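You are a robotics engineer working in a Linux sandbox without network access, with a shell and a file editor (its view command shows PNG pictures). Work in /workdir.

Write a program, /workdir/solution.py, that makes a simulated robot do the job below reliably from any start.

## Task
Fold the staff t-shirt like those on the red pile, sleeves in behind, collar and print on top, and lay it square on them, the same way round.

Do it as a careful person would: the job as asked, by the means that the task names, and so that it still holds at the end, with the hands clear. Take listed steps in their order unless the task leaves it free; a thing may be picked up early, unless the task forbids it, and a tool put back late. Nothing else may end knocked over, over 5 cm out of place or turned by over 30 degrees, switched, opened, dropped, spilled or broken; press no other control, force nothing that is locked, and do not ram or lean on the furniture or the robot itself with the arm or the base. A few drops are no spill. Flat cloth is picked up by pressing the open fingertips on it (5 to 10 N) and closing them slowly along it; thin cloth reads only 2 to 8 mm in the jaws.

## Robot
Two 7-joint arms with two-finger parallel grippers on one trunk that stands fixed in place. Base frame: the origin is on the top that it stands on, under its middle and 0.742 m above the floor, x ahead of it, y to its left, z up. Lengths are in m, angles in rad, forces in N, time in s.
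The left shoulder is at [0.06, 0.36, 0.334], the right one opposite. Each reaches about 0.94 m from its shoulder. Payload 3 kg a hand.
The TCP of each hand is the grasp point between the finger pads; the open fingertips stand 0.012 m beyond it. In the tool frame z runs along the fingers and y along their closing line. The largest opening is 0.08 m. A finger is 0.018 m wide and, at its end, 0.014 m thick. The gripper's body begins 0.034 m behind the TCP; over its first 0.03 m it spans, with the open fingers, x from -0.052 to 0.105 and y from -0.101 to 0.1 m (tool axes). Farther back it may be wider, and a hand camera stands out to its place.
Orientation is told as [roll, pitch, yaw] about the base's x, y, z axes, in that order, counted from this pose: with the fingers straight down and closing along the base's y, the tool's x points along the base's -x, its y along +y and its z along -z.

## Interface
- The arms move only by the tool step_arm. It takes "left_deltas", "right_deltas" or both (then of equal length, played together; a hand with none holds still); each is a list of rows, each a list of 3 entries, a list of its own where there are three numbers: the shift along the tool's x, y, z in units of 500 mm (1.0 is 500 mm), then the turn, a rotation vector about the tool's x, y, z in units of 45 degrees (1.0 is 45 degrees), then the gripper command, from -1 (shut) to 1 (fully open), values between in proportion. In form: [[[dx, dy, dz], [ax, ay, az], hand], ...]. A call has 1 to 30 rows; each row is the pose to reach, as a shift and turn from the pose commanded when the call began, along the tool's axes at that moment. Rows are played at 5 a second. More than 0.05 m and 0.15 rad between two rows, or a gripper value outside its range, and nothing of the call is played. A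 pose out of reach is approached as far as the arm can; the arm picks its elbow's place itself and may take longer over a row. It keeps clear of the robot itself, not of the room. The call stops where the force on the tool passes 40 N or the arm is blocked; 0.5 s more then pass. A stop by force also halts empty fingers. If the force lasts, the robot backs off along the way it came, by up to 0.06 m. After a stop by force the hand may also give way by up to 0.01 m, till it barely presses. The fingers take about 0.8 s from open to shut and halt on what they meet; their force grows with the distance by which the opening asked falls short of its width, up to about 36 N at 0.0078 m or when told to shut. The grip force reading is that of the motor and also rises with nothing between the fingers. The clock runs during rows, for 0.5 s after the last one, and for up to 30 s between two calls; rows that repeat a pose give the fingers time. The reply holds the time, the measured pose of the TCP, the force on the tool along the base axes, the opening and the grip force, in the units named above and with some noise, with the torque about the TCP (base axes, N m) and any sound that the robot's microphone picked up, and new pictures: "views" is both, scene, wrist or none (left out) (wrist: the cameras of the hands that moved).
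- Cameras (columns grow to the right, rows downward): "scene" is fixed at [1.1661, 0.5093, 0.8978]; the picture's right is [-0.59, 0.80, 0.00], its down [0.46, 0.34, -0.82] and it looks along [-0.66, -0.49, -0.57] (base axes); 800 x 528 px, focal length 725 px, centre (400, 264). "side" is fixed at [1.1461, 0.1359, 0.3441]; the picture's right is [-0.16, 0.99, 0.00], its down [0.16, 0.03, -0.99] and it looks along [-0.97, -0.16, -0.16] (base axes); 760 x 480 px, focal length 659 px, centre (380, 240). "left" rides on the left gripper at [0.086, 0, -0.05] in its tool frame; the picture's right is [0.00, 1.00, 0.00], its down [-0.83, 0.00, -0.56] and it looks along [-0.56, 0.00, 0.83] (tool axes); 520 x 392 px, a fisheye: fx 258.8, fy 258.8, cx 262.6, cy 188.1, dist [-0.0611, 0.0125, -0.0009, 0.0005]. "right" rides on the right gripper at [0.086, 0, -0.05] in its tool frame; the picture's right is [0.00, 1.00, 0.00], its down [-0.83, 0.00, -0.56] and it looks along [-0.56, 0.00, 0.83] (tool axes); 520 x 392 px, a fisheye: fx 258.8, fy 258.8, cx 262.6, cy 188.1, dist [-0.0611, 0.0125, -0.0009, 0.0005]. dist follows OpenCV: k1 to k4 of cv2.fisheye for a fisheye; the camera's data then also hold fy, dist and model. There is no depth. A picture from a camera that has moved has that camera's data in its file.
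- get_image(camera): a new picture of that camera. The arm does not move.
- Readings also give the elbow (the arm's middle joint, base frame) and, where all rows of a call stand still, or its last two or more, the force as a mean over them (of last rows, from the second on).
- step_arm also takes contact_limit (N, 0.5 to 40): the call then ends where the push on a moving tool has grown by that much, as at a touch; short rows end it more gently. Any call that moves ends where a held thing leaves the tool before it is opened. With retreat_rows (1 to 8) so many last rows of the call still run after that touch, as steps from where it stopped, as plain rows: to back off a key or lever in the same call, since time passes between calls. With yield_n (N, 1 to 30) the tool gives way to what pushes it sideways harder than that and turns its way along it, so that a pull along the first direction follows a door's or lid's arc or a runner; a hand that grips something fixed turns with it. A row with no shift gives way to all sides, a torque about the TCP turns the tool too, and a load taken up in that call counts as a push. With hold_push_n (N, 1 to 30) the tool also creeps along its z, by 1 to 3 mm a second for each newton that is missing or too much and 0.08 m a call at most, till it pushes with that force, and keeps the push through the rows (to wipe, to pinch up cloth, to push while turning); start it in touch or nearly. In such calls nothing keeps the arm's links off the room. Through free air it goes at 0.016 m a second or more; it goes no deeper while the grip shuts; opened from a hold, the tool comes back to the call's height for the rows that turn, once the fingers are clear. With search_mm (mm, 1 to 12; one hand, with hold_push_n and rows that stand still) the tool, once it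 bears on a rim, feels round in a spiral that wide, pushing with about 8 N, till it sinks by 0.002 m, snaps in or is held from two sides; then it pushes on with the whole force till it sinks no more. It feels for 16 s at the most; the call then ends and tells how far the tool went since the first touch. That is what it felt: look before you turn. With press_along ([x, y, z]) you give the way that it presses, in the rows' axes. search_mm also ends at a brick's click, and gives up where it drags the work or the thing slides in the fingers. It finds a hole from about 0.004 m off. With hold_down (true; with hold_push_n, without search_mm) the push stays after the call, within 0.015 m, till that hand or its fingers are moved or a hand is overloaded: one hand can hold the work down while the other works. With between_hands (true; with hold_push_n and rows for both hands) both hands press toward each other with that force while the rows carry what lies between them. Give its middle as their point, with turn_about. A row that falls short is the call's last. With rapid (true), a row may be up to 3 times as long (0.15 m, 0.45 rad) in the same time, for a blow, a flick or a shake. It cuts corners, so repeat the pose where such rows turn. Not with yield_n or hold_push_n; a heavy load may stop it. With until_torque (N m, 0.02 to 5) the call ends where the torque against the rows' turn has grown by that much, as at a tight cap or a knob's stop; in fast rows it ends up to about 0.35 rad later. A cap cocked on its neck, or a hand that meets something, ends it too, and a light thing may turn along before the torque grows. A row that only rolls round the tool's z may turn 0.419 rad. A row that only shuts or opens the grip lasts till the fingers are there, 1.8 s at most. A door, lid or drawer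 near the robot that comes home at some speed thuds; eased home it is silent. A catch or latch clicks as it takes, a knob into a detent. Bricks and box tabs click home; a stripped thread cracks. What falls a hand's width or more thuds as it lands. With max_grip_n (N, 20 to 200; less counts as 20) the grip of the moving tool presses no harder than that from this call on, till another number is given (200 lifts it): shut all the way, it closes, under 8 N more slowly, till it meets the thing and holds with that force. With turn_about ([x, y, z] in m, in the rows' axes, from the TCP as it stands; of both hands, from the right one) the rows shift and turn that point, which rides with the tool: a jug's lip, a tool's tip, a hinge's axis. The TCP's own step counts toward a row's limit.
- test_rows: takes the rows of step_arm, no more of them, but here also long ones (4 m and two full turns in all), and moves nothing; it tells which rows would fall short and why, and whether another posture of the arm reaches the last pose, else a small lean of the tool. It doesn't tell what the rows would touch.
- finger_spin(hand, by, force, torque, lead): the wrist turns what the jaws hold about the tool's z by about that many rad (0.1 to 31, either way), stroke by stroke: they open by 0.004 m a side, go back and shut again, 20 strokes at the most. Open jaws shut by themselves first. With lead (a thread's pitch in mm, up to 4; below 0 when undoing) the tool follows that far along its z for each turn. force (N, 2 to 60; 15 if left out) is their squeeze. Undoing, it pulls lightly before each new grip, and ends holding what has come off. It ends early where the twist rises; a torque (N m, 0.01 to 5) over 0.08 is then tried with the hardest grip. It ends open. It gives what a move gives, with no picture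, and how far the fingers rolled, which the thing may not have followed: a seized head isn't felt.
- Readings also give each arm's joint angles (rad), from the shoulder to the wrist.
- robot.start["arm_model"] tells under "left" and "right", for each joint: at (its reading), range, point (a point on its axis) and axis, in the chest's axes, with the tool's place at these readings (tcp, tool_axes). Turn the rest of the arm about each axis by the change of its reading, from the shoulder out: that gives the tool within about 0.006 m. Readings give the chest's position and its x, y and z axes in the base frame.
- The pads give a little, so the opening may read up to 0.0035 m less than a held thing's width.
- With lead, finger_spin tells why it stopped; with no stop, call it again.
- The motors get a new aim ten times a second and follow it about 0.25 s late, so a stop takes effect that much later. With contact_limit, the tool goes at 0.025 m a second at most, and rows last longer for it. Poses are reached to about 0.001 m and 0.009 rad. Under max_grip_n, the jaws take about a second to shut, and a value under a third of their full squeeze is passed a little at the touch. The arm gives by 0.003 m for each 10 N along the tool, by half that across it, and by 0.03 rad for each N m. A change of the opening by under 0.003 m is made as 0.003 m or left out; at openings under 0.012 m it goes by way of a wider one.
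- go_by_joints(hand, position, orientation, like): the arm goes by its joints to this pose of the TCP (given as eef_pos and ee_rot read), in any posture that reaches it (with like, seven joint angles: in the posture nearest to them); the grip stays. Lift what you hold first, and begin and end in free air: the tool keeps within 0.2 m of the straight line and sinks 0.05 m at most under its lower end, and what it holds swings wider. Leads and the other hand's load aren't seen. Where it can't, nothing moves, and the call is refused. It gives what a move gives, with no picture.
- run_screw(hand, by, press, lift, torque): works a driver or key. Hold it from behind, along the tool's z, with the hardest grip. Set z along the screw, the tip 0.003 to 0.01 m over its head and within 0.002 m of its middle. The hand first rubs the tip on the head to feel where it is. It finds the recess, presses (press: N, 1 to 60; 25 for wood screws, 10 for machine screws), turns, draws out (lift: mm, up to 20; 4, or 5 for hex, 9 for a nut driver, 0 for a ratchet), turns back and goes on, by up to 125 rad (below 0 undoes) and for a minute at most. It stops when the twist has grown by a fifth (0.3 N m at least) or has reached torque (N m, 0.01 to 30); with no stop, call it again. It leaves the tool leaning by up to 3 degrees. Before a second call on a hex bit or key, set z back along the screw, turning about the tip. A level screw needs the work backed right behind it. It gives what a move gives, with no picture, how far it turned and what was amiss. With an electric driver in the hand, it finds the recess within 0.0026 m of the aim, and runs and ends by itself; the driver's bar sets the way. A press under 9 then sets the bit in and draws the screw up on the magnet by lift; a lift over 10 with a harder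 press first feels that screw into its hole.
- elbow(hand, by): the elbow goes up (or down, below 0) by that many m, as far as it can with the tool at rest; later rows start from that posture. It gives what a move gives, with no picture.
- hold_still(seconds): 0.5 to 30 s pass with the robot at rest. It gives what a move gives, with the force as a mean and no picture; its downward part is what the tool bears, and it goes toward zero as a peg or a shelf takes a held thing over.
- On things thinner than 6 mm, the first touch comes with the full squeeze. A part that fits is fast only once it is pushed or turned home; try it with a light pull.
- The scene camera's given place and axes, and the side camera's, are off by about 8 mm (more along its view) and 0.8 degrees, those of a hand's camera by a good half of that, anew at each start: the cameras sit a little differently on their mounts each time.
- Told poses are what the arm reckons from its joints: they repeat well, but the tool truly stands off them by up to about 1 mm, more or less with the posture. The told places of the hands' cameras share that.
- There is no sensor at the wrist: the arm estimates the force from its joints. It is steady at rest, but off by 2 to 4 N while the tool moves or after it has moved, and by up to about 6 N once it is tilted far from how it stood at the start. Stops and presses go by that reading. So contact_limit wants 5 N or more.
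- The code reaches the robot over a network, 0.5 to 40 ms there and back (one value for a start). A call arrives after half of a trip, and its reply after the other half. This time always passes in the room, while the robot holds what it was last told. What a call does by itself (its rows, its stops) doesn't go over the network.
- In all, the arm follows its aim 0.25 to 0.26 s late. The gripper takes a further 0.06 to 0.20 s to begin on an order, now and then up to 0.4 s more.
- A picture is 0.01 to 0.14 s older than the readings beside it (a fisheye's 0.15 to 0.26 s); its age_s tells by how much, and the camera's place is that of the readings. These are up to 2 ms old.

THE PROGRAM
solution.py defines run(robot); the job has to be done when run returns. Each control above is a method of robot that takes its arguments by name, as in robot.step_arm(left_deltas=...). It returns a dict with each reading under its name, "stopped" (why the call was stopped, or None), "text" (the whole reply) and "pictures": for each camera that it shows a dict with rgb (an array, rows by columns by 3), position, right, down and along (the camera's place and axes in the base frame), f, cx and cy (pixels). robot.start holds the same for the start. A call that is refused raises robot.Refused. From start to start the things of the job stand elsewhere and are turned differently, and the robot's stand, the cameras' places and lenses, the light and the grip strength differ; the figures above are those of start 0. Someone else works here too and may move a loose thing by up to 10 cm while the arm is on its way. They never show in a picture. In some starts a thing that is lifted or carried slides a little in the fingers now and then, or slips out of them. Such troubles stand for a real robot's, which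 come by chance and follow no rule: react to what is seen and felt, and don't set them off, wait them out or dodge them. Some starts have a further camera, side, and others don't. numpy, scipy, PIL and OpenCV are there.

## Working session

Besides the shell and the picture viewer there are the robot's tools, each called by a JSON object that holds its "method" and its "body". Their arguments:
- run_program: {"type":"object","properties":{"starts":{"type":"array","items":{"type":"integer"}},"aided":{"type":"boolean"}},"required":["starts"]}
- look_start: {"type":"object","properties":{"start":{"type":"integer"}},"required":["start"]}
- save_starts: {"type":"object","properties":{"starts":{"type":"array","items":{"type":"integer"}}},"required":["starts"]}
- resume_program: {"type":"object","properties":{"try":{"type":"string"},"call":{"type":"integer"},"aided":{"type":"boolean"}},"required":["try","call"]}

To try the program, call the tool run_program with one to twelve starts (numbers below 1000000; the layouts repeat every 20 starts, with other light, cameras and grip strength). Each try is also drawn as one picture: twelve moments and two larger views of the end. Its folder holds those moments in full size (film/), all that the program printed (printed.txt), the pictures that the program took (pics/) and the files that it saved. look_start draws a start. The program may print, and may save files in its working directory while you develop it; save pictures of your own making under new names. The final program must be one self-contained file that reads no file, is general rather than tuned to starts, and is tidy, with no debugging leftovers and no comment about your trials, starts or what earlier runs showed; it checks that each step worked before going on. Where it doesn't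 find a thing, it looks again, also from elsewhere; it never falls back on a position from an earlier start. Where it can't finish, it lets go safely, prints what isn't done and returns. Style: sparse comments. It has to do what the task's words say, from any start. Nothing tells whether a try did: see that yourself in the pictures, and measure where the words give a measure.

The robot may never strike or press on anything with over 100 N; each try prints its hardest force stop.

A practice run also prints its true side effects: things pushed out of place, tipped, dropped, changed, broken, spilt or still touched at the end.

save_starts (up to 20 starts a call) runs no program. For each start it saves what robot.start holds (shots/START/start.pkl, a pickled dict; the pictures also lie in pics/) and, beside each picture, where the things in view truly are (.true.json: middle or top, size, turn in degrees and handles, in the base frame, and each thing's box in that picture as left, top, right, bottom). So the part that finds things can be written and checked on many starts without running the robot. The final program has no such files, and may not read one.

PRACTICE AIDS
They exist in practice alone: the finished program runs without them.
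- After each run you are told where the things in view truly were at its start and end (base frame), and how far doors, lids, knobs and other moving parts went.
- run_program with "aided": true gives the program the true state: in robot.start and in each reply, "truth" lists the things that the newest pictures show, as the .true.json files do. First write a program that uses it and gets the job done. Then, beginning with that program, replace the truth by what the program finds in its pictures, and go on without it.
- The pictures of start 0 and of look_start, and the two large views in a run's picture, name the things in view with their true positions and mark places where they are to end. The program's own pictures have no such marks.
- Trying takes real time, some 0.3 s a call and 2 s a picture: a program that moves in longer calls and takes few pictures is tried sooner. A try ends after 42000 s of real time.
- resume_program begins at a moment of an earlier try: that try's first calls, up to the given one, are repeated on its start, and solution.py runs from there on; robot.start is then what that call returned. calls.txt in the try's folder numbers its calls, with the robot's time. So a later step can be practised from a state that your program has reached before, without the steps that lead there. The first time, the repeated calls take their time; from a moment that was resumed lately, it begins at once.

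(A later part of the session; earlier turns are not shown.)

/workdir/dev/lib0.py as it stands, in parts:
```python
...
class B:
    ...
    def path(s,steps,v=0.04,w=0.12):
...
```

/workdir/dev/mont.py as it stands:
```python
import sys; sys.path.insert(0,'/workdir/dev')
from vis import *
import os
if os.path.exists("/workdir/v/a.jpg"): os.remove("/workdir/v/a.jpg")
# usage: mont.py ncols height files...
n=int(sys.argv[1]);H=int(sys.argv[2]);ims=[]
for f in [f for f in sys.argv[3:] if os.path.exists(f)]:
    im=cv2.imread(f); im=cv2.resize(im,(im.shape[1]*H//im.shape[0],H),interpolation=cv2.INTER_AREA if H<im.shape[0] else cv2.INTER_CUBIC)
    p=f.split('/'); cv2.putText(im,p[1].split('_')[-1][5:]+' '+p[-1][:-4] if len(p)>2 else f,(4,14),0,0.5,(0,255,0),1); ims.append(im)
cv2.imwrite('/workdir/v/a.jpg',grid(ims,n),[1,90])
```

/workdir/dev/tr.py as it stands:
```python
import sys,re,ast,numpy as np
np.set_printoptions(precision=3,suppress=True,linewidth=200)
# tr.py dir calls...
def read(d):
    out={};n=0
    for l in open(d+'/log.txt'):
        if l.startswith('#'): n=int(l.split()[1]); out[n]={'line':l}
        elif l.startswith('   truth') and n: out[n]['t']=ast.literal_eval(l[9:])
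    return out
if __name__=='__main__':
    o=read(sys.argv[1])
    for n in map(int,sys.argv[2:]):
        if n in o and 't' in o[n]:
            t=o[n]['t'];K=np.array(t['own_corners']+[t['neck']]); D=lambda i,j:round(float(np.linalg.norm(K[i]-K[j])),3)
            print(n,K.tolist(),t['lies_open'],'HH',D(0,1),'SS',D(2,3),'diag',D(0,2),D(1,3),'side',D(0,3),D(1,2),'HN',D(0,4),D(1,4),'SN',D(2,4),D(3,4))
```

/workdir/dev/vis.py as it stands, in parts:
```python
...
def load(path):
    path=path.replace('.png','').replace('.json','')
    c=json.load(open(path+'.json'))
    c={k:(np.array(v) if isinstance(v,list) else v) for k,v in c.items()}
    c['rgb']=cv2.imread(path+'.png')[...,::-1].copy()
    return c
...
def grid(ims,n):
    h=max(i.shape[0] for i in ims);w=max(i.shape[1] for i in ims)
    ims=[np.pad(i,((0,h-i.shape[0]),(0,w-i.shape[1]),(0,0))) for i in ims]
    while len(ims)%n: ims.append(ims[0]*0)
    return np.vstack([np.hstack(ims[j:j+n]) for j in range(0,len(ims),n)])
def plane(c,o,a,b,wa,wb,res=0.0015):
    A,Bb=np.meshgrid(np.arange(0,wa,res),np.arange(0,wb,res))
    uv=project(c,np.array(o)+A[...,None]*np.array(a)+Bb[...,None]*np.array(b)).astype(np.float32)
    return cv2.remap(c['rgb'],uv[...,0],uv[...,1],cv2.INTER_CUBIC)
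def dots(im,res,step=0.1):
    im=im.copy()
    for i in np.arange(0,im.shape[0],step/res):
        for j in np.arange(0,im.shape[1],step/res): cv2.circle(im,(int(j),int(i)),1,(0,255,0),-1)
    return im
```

View /workdir/v/a.jpg

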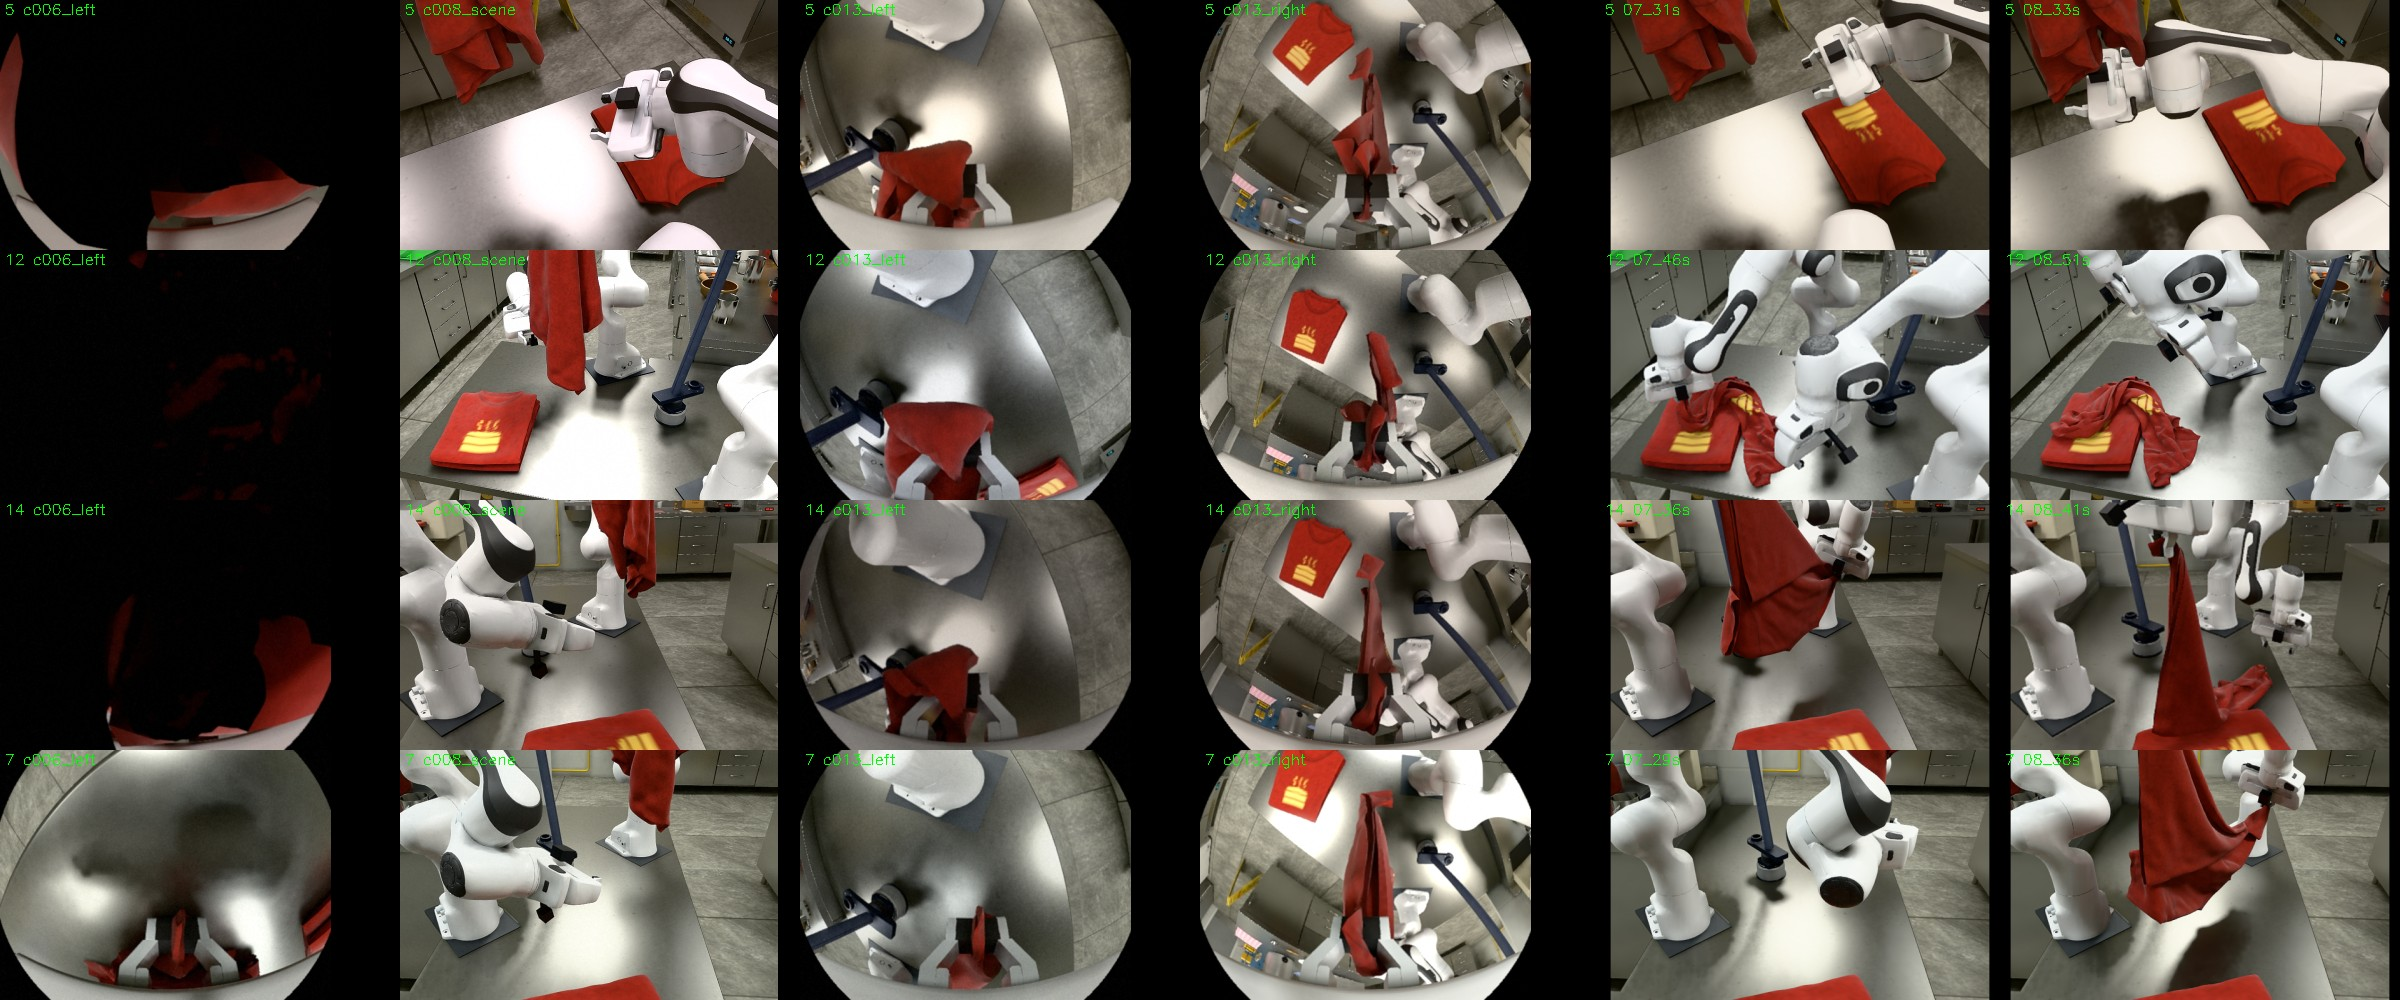

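```bash
cd /workdir && f=""; for s in 9 7 14; do d=runs/010_start$s; f="$f $d/c021_left.png $d/c021_right.png $d/c021_scene.png"; grep -A1 '^# 2[01] ' $d/log.txt | cut -c1-420; done; d=runs/010_start19;  python3 dev/mont.py 3 330 $f $d/c023_left.png $d/c023_right.png $d/c023_scene.png $d/c034_left.png $d/c034_right.png $d/c034_scene.png; grep -A1 '^# 2[23] \|^# 3[34] ' $d/log.txt | grep state
```

```text
# 20 take_shoulders/pinch t 53.2 l[0.48, 0.588, 0.021] w0.0297 r[0.33, 0.298, 0.021] w0.0302   
   state ([0.059, 0.536, -0.445, 2.384, 0.71, 0.344, -1.484], [0.2, -0.2, 0.8]) ([0.909, 0.972, 0.335, 1.459, -0.4, 0.775, 1.871], [-0.7, -0.7, -0.6]) real 7.3
--
# 21 take_shoulders/pinch t 60.0 l[0.481, 0.588, 0.009] w0.0 r[0.331, 0.298, 0.01] w0.0016 ['scene', 'right', 'left']  
   state ([0.028, 0.567, -0.408, 2.368, 0.738, 0.321, -1.508], [1.4, 0.1, 5.8]) ([0.916, 0.995, 0.325, 1.449, -0.403, 0.756, 1.869], [-0.3, -0.4, 6.2]) real 85.0
# 20 take_shoulders/pinch t 50.6 l[0.35, 0.203, 0.024] w0.0398 r[0.276, -0.227, 0.024] w0.04   
   state ([0.382, 0.281, -0.014, 2.857, -0.517, 0.002, 0.716], [0.0, 1.6, 0.7]) ([0.22, 0.199, 0.29, 2.916, 0.497, 0.36, 0.192], [-2.0, -1.4, 0.4]) real 15.5
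--
# 21 take_shoulders/pinch t 53.9 l[0.35, 0.202, 0.012] w0.0 r[0.273, -0.225, 0.016] w0.0022 ['scene', 'right', 'left']  
   state ([0.449, 0.335, -0.077, 2.841, -0.527, -0.042, 0.73], [0.5, 0.0, 5.6]) ([0.216, 0.232, 0.302, 2.913, 0.517, 0.326, 0.178], [0.2, 1.6, 6.0]) real 63.5
# 20 take_shoulders/pinch t 53.8 l[0.35, 0.172, 0.02] w0.04 r[0.349, -0.234, 0.021] w0.04   
   state ([0.335, 0.318, 0.079, 2.796, -0.654, 0.033, 1.063], [-0.6, 2.4, 0.5]) ([-1.236, -0.728, 2.176, 2.759, 1.822, 0.435, -0.417], [1.1, 1.7, 3.4]) real 22.5
--
# 21 take_shoulders/pinch t 56.5 l[0.35, 0.172, 0.008] w0.0 r[0.349, -0.234, 0.018] w0.0042 ['scene', 'right', 'left']  
   state ([0.419, 0.37, -0.007, 2.775, -0.682, -0.007, 1.096], [-0.5, 3.7, 5.0]) ([-1.241, -0.742, 2.187, 2.754, 1.841, 0.442, -0.428], [0.4, 3.3, 3.4]) real 53.9
   state ([0.325, 0.576, -0.468, 2.346, 0.766, 0.365, -1.583], [-0.4, -0.5, -0.3]) ([1.388, 0.714, -0.15, 1.941, 0.216, 0.496, 1.868], [1.5, 1.0, 2.9]) real 22.8
   state ([0.325, 0.576, -0.468, 2.346, 0.764, 0.367, -1.583], [-1.1, -1.1, 1.3]) ([1.388, 0.712, -0.15, 1.944, 0.216, 0.492, 1.868], [1.5, 1.1, 1.5]) real 73.0
   state ([0.925, 0.288, -0.091, 2.85, 0.812, 0.099, -0.152], [0.4, -0.5, 3.1]) ([0.504, 0.93, 0.333, 1.55, -0.403, 0.73, -1.955], [0.6, 1.1, 1.4]) real 12.2
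   state ([0.923, 0.288, -0.089, 2.85, 0.812, 0.098, -0.155], [-0.5, -0.2, 3.7]) ([0.504, 0.93, 0.333, 1.55, -0.405, 0.728, -1.955], [0.0, 0.3, 3.2]) real 26.3
```

View /workdir/v/a.jpg

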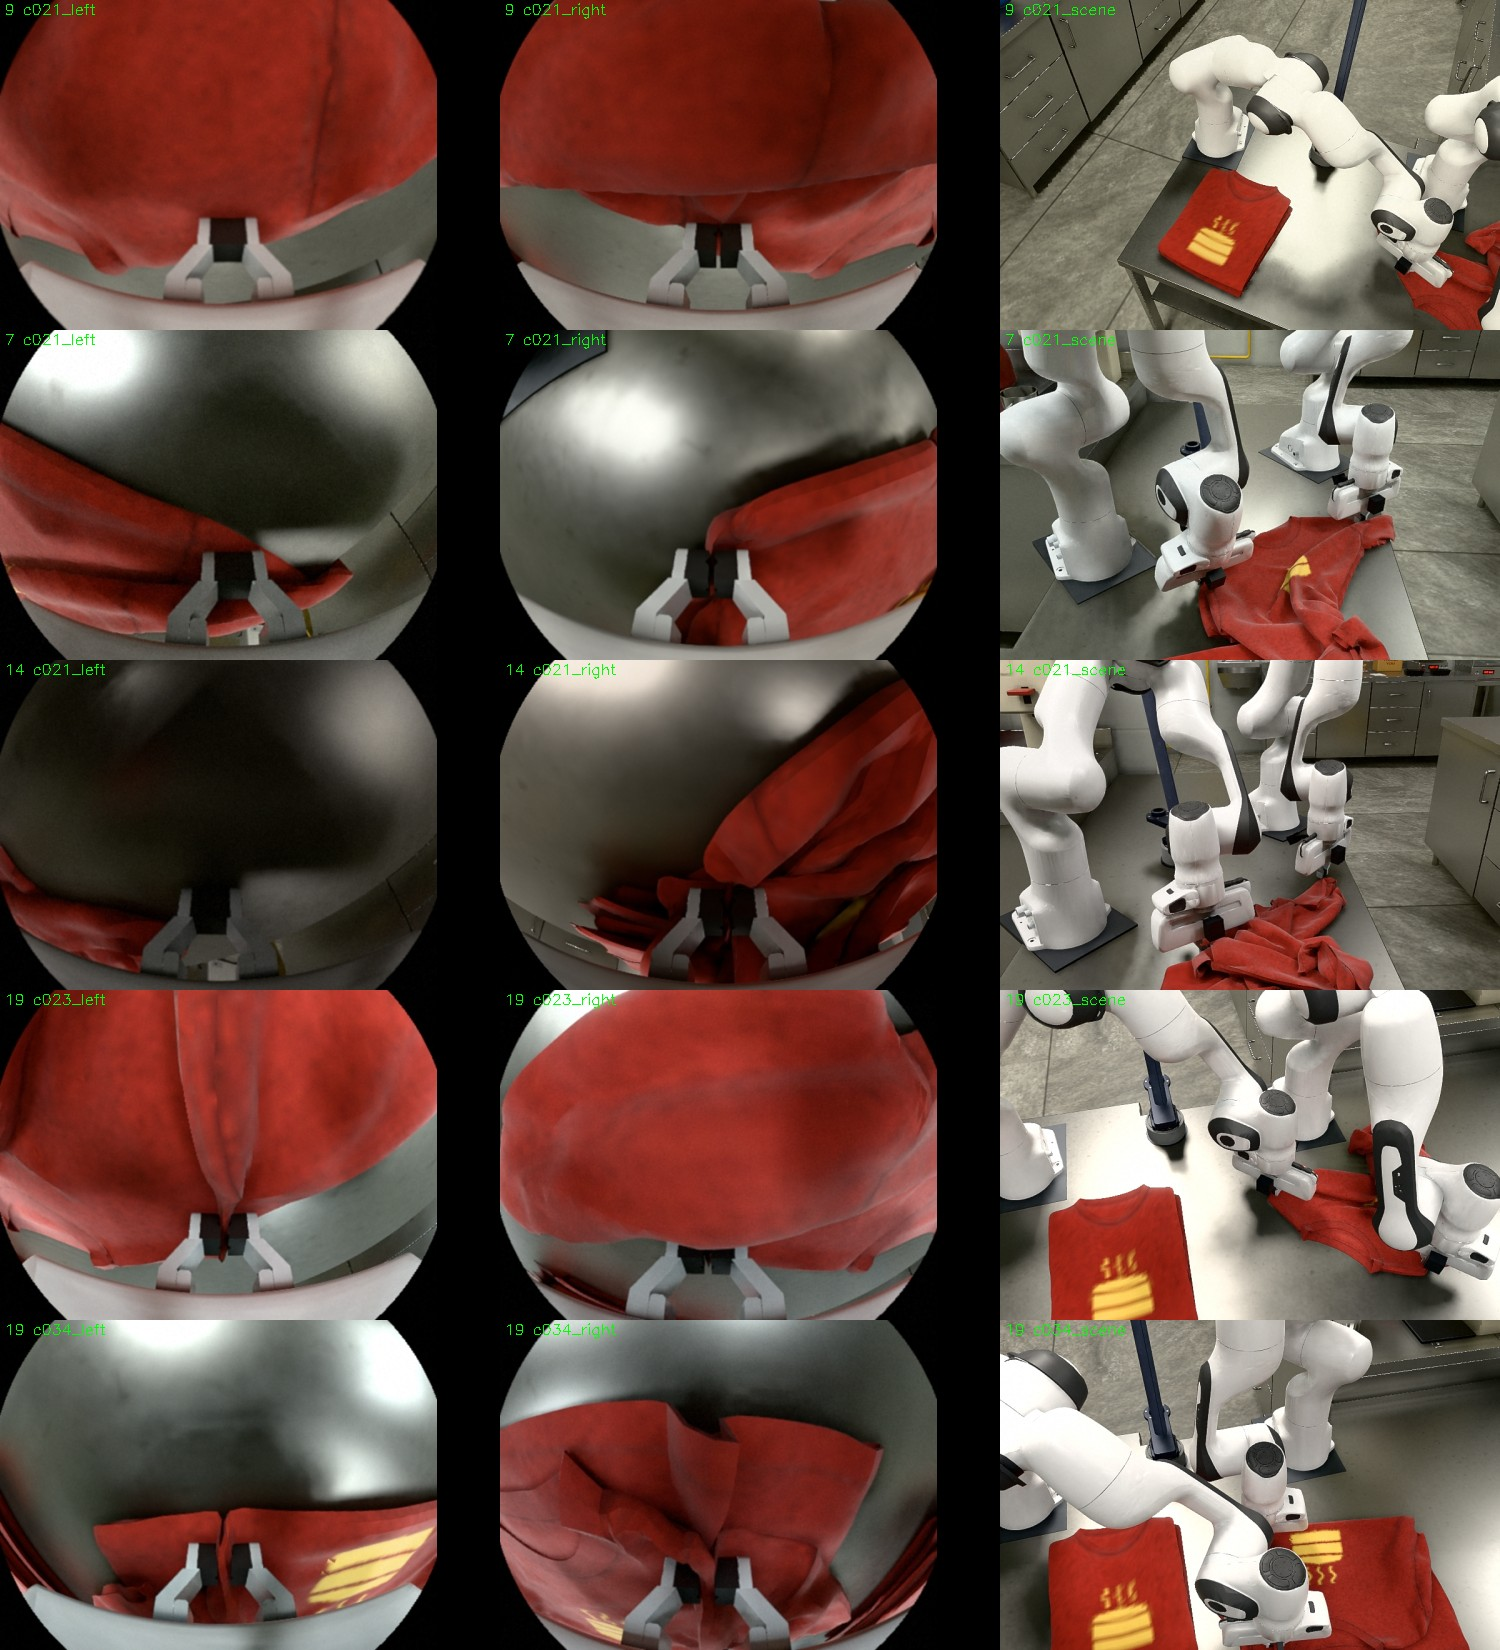

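```bash
cd /workdir && python3 dev/tr.py runs/010_start19 25 27 28 30 34 35 37 39 40 43; grep '   truth' runs/010_start19/log.txt | tail -1; cat > dev/ortho.py <<'E'
import sys; sys.path.insert(0,'/workdir/dev')
from vis import *
def ortho(path,c0,ang,z,half=(0.25,0.25),res=0.001,box=None):
    c=load(path); a=np.array([np.cos(ang),np.sin(ang),0]); l=np.array([-a[1],a[0],0]); o=np.array([c0[0],c0[1],z])
    im=plane(c,o-half[0]*a-half[1]*l,l,a,2*half[1],2*half[0],res).copy()
    px=lambda u,v:(int(round((v+half[1])/res)),int(round((u+half[0])/res)))
    for b,col in zip(box or [],[(0,255,0),(0,255,255)]): cv2.rectangle(im,px(-b[0]/2,-b[1]/2),px(b[0]/2,b[1]/2),col,1)
    return im
E
python3 - <<'E'
import sys; sys.path.insert(0,'dev')
from ortho import *
d='runs/010_start19/'
ims=[ortho(d+'c002_right',(0.357,-0.151),0,0.038,box=[(.372,.286)]),ortho(d+'c043_right',(0.357,-0.151),0,0.052,box=[(.372,.286)]),dots(ortho(d+'c030_right',(0.44,0.28),np.radians(170),0.01,half=(.25,.35)),.001,.05),dots(ortho(d+'c030_left',(0.44,0.28),np.radians(170),0.01,half=(.25,.35)),.001,.05)]
cv2.imwrite('v/a.jpg',grid(ims,2)[...,::-1],[1,92])
E
```

```text
25 [[0.642, 0.484, 0.065], [0.603, 0.048, 0.06], [0.66, 0.064, 0.522], [0.698, 0.41, 0.506], [0.716, 0.249, 0.634]] 0.12 HH 0.438 SS 0.348 diag 0.621 0.582 side 0.451 0.466 HN 0.62 0.619 SN 0.223 0.206
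27 [[0.621, 0.506, 0.001], [0.564, 0.051, 0.001], [0.242, 0.078, 0.16], [0.303, 0.473, 0.142], [0.318, 0.314, 0.254]] 0.5 HH 0.459 SS 0.4 diag 0.593 0.516 side 0.349 0.36 HN 0.439 0.44 SN 0.265 0.195
28 [[0.657, 0.498, 0.001], [0.593, 0.042, 0.001], [0.409, 0.011, 0.004], [0.452, 0.476, 0.013], [0.606, 0.262, 0.007]] 0.48 HH 0.46 SS 0.467 diag 0.547 0.456 side 0.207 0.187 HN 0.242 0.22 SN 0.319 0.264
30 [[0.658, 0.497, 0.001], [0.593, 0.042, 0.001], [0.408, 0.011, 0.004], [0.452, 0.476, 0.013], [0.606, 0.262, 0.006]] 0.48 HH 0.46 SS 0.467 diag 0.547 0.456 side 0.207 0.188 HN 0.241 0.22 SN 0.32 0.264
34 [[0.654, 0.485, 0.001], [0.597, 0.059, 0.001], [0.407, 0.011, 0.005], [0.444, 0.461, 0.013], [0.605, 0.246, 0.005]] 0.46 HH 0.43 SS 0.452 diag 0.535 0.43 side 0.212 0.196 HN 0.244 0.187 SN 0.307 0.269
35 [[0.63, 0.359, 0.001], [0.629, 0.241, 0.263], [0.484, 0.259, 0.137], [0.425, 0.356, 0.029], [0.614, 0.282, 0.204]] 0.14 HH 0.287 SS 0.157 diag 0.223 0.331 side 0.207 0.193 HN 0.218 0.073 SN 0.148 0.268
37 [[0.227, -0.016, 0.162], [0.201, -0.021, 0.489], [0.339, -0.001, 0.376], [0.324, -0.052, 0.101], [0.214, -0.047, 0.446]] 0.07 HH 0.328 SS 0.28 diag 0.242 0.408 side 0.12 0.179 HN 0.286 0.052 SN 0.15 0.362
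39 [[0.218, -0.129, 0.055], [0.192, -0.276, 0.246], [0.33, -0.284, 0.122], [0.321, -0.081, 0.047], [0.203, -0.318, 0.188]] 0.2 HH 0.242 SS 0.217 diag 0.203 0.307 side 0.114 0.186 HN 0.232 0.072 SN 0.147 0.3
40 [[0.217, -0.118, 0.04], [0.203, -0.106, 0.04], [0.328, -0.197, 0.048], [0.319, -0.079, 0.039], [0.206, -0.152, 0.051]] 0.25 HH 0.018 SS 0.119 diag 0.136 0.119 side 0.109 0.155 HN 0.037 0.047 SN 0.13 0.135
43 [[0.217, -0.118, 0.04], [0.203, -0.106, 0.04], [0.329, -0.197, 0.048], [0.319, -0.079, 0.039], [0.205, -0.154, 0.05]] 0.26 HH 0.018 SS 0.119 diag 0.137 0.119 side 0.109 0.156 HN 0.039 0.049 SN 0.131 0.137
   truth {'name': 'staff t-shirt', 'centre': [0.363, -0.152, 0.051], 'corners': [[0.185, -0.028, 0.04], [0.203, -0.285, 0.05], [0.514, -0.277, 0.073], [0.516, -0.027, 0.056]], 'top_z': 0.083, 'own_corners': [[0.217, -0.118, 0.04], [0.203, -0.106, 0.04], [0.329, -0.197, 0.048], [0.319, -0.079, 0.039]], 'lies_open': 0.26, 'neck': [0.205, -0.154, 0.05]}
```

View /workdir/v/a.jpg

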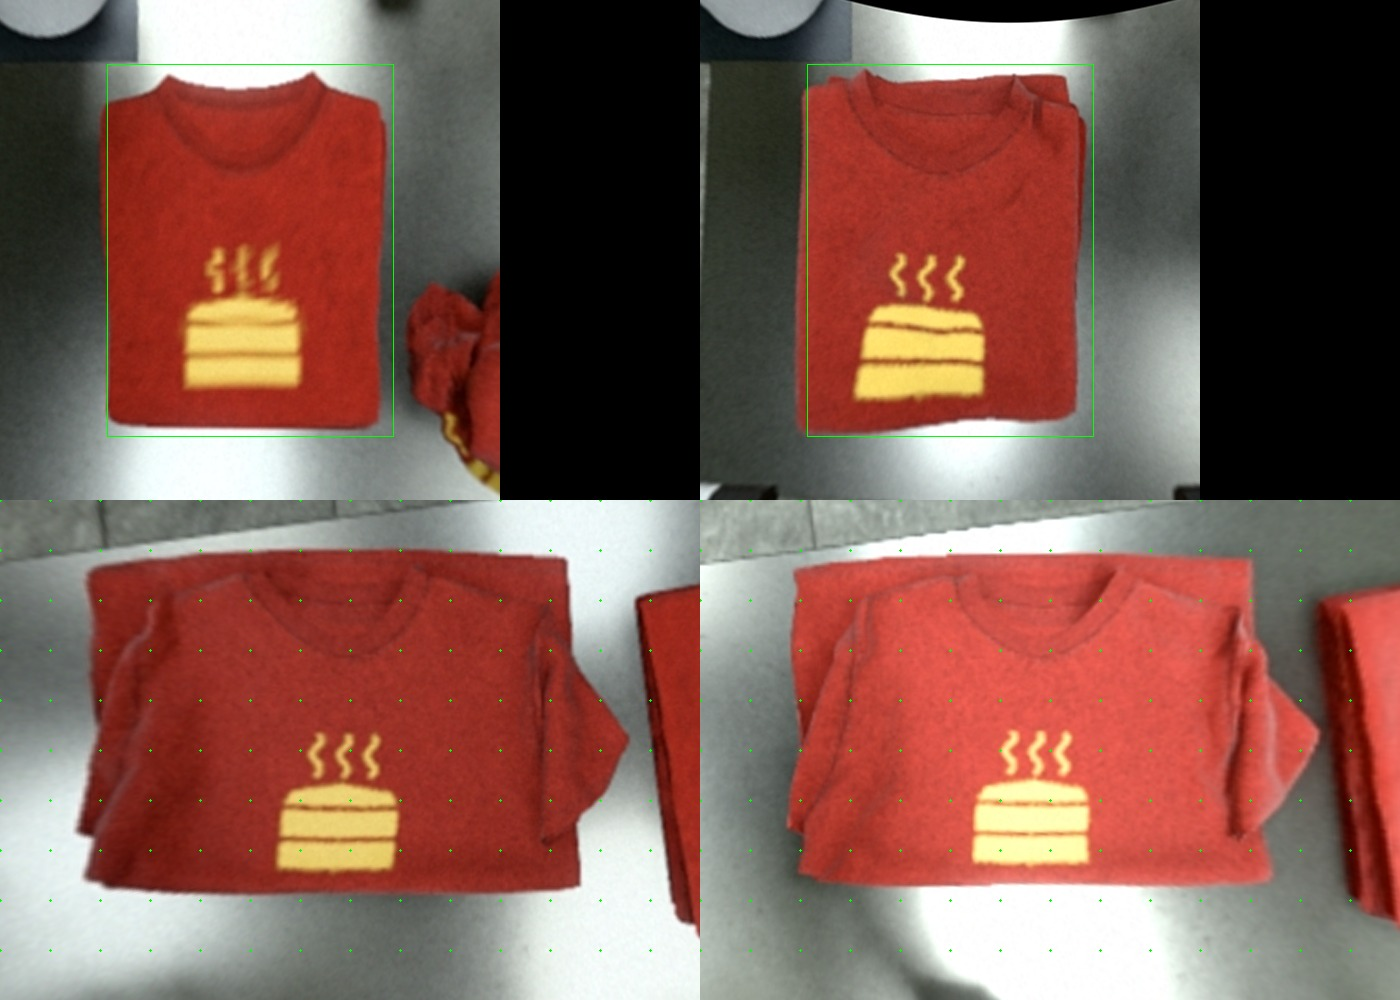

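```bash
cd /workdir
python3 dev/t_plan.py >/dev/null; python3 -c "
import pickle,numpy as np
o=pickle.load(open('dev/layouts.pkl','rb'))
for s in range(20):
    p,a,b,ba,t=o[s]; n=np.array([np.cos(ba),np.sin(ba),0]); print(s,p[:2].round(2),round(np.degrees(a)%360),'edge',round(np.degrees(ba)%360),round(b@n,3),'pile from edge',round((b-p)@n,3))"
```

```text
0 [ 0.4  -0.14] 18 edge 14 0.611 pile from edge 0.257
1 [ 0.35 -0.19] 351 edge 2 0.581 pile from edge 0.236
2 [ 0.54 -0.27] 60 edge 49 0.387 pile from edge 0.236
3 [ 0.36 -0.27] 358 edge 9 0.59 pile from edge 0.272
4 [ 0.49 -0.32] 53 edge 46 0.376 pile from edge 0.266
5 [ 0.55 -0.37] 41 edge 43 0.446 pile from edge 0.302
6 [ 0.38 -0.17] 11 edge 13 0.588 pile from edge 0.254
7 [ 0.56 -0.36] 62 edge 47 0.445 pile from edge 0.32
8 [ 0.4  -0.31] 358 edge 7 0.598 pile from edge 0.242
9 [ 0.36 -0.21] 350 edge 356 0.579 pile from edge 0.202
10 [ 0.53 -0.32] 43 edge 50 0.39 pile from edge 0.293
11 [ 0.39 -0.16] 14 edge 14 0.616 pile from edge 0.278
12 [ 0.58 -0.18] 66 edge 55 0.404 pile from edge 0.221
13 [ 0.37 -0.1 ] 8 edge 9 0.596 pile from edge 0.245
14 [ 0.52 -0.26] 56 edge 43 0.453 pile from edge 0.248
15 [ 0.33 -0.13] 26 edge 13 0.587 pile from edge 0.293
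16 [ 0.54 -0.22] 66 edge 57 0.396 pile from edge 0.29
17 [ 0.5  -0.34] 39 edge 49 0.386 pile from edge 0.308
18 [ 0.51 -0.3 ] 36 edge 31 0.551 pile from edge 0.275
19 [ 0.37 -0.16] 359 edge 358 0.669 pile from edge 0.296
```

View /workdir/v/a.jpg

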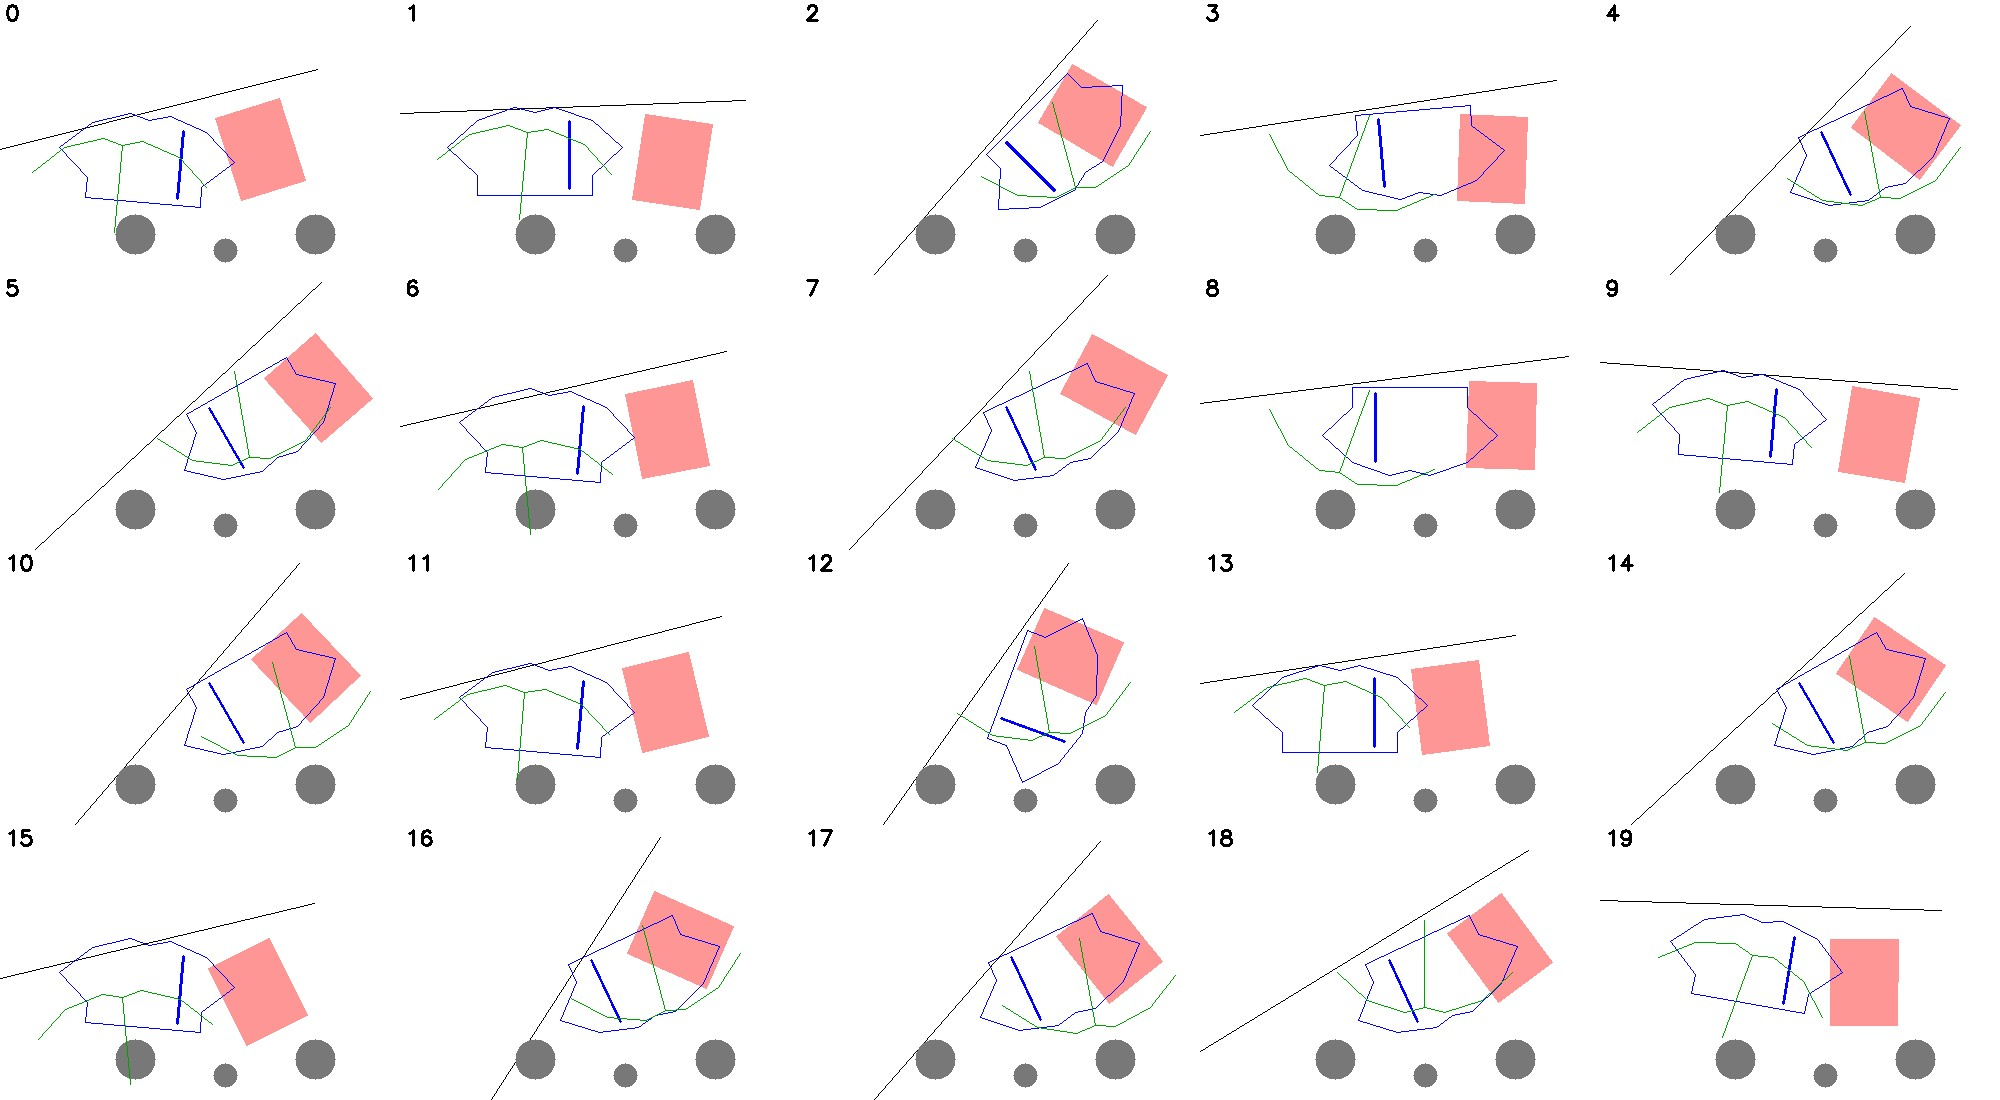

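```bash
cd /workdir && grep -h -A1 'out of reach' runs/0*/log.txt | grep -v '^--\|truth\|Setback' | cut -c1-900 | tail -22; grep -h 'fall short' runs/0*/log.txt | cut -c1-600 | head -4; cat runs/010_start12/calls.txt | tail -3 | cut -c1-300
```

```text
# 26 t 62.0 real 0.8 ('l', [0.262, 0.765, 0.1312], 0.0529, [0.5, -0.5, 1.0]) ('r', [0.364, 0.5028, 0.1369], 0.0502, [2.0, 0.8, -0.2]) None ['right hand out of reach, approached as far as the arm can: row 2 (row 2: the arm is stretched; short by 0.007 m and 0.0 rad)']
# 37 t 92.5 real 1.4 ('l', [0.3504, 0.6985, 0.2941], 0.08, [0.7, 0.2, -0.3]) ('r', [0.3771, 0.3235, 0.2583], 0.0798, [-0.9, -0.2, 0.4]) None ['right hand out of reach, approached as far as the arm can: row 4 (row 4: the arm is stretched; short by 0.061 m and 0.14 rad)']
# 38 t 94.2 real 1.2 ('l', [0.3349, 0.7057, 0.2682], 0.077, [-0.1, 0.1, -0.2]) ('r', [0.379, 0.3428, 0.2513], 0.0768, [-0.4, -0.5, -0.4]) None ['right hand out of reach, approached as far as the arm can: row 1 (row 1: the arm is stretched; short by 0.044 m and 0.14 rad)']
# 41 t 107.2 real 15.4 ('l', [0.2483, 0.7475, 0.021], 0.06, [0.4, 0.9, 3.5]) ('r', [0.3782, 0.3455, 0.2486], 0.0598, [-0.5, -0.7, -0.2]) None ['right hand out of reach, approached as far as the arm can: row 2 (row 2: the arm is stretched; short by 0.007 m and 0.0 rad)']
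# 43 t 110.9 real 12.9 ('l', [0.2474, 0.7499, 0.0262], 0.0087, [0.3, 0.0, 1.8]) ('r', [0.379, 0.3541, 0.2435], 0.0, [-0.4, 0.3, -0.1]) None ['right hand out of reach, approached as far as the arm can: row 1 (row 1: the arm is stretched; short by 0.026 m and 0.07 rad)']
# 45 t 113.6 real 39.3 ('l', [0.2509, 0.6334, 0.1234], 0.0084, [0.0, -0.9, 0.3]) ('r', [0.3563, 0.2486, 0.3236], 0.0, [-0.6, -0.1, -0.2]) None ['left hand out of reach, approached as far as the arm can: row 6 (row 6: joint 3, 4 at its end (1 is at the shoulder); short by 0.028 m and 0.017 rad)']
# 47 t 114.4 real 11.2 ('l', [0.2513, 0.6328, 0.1241], 0.0084, [1.1, -0.4, -1.2]) ('r', [0.3526, 0.2317, 0.3346], 0.0, [0.3, -0.5, 0.2]) None ['left hand out of reach, approached as far as the arm can: row 1 (row 1: joint 3, 4 at its end (1 is at the shoulder); short by 0.029 m and 0.017 rad)']
# 48 t 115.2 real 9.0 ('l', [0.2528, 0.6313, 0.1238], 0.0084, [-0.3, -0.4, -0.6]) ('r', [0.3509, 0.2108, 0.3297], 0.0, [-0.3, 0.0, -0.3]) None ['left hand out of reach, approached as far as the arm can: row 1 (row 1: joint 3, 4 at its end (1 is at the shoulder); short by 0.028 m and 0.017 rad)']
# 50 t 117.0 real 6.5 ('l', [0.2533, 0.6319, 0.1258], 0.0404, [-0.3, 0.1, 0.3]) ('r', [0.3507, 0.2114, 0.3621], 0.04, [-0.5, -0.2, -0.5]) None ['left hand out of reach, approached as far as the arm can: row 1 (row 1: joint 3, 4 at its end (1 is at the shoulder); short by 0.031 m and 0.0 rad)']
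# 51 t 118.2 real 2.7 ('l', [0.2548, 0.6312, 0.1266], 0.0464, [0.1, 0.3, 0.1]) ('r', [0.3508, 0.2114, 0.3621], 0.04, [-0.5, -0.3, -0.3]) None ['left hand out of reach, approached as far as the arm can: row 1 (row 1: joint 3, 4 at its end (1 is at the shoulder); short by 0.068 m and 0.052 rad)']
# 26 halve t 79.3 l[0.218, -0.09, 0.028] w0.0032 r[0.526, -0.254, 0.071] w0.0036 ['scene']  ["left hand out of reach, approached as far as the arm can: row 16 (row 16: the arm would meet the robot's body; short by 0.023 m and 0.035 rad)"]
   state ([-0.949, -0.733, 2.313, 2.265, 0.632, 0.684, 2.019], [0.7, 0.8, -3.3]) ([0.384, 0.325, -0.101, 2.466, 1.04, 0.291, -1.84], [0.9, 0.1, 0.2]) real 46.0

# 3 lift_by_tip/look t 7.6 l[0.451, 0.499, 0.38] w0.0799 r[0.236, 0.26, 0.29] w0.0799 ['scene', 'right', 'left']  ['right hand out of reach, approached as far as the arm can: row 7 (row 7: the arm would meet the other arm; short by 0.006 m and 0.017 rad)']
   state ([-0.157, -0.447, -0.162, 2.396, -0.079, 1.187, -0.272], [-0.1, -2.1, -1.3]) ([0.843, 0.595, 0.609, 1.398, -0.291, 1.529, 0.187], [-1.2, 0.9, 1.3]) real 5.6

# 20 take_shoulders/pinch t 55.2 l[0.277, 0.018, 0.05] w0.0304 r[0.196, -0.315, 0.058] w0.0299   ['right hand out of reach, approached as far as the arm can: row 8 (row 8: joint 4 at its end (1 is at the shoulder); short by 0.01 m and 0.052 rad)']
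   state ([-1.464, -0.328, 2.611, 2.644, 0.689, 0.262, 0.246], [0.2, 3.3, 0.6]) ([0.85, 0.024, -0.604, 3.03, 0.171, 0.787, 0.003], [0.5, 0.0, 0.9]) real 1.9

# 43 lay_on_pile/look t 122.7 l[0.472, 0.27, 0.334] w0.0798 r[0.347, -0.095, 0.338] w0.08 ['scene', 'right', 'left']  ['left hand out of reach, approached as far as the arm can: row 12 (row 12: joint 2, 7 at its end (1 is at the shoulder); short by 0.016 m and 0.087 rad)']
   state ([1.979, -1.723, -1.005, 2.306, -1.232, 2.072, -3.643], [-1.0, -1.0, -1.7]) ([-1.19, 0.885, 2.082, 2.388, -0.536, 1.435, 1.262], [0.3, 1.1, -0.9]) real 4.4

# 10  test_rows ['right hand would fall short: row 1, 2, 3, 4 (row 1: the arm would meet the other arm; short by 0.18 m and 0.0 rad; another posture of the arm reaches the last pose)']
# 20  test_rows ['left hand would fall short: row 1, 2, 3, 4 (row 1: the arm would meet the other arm; short by 0.178 m and 0.0 rad; another posture of the arm reaches the last pose)']
# 10  test_rows ['right hand would fall short: row 1, 2, 3, 4 (row 1: the arm would meet the other arm; short by 0.181 m and 0.0 rad; another posture of the arm reaches the last pose)']
# 20  test_rows ['left hand would fall short: row 1, 2, 3, 4 (row 1: the arm would meet the other arm; short by 0.178 m and 0.0 rad; another posture of the arm reaches the last pose)']
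24 68.6 s get_image
25 74.9 s step_arm
26 79.3 s step_arm
```

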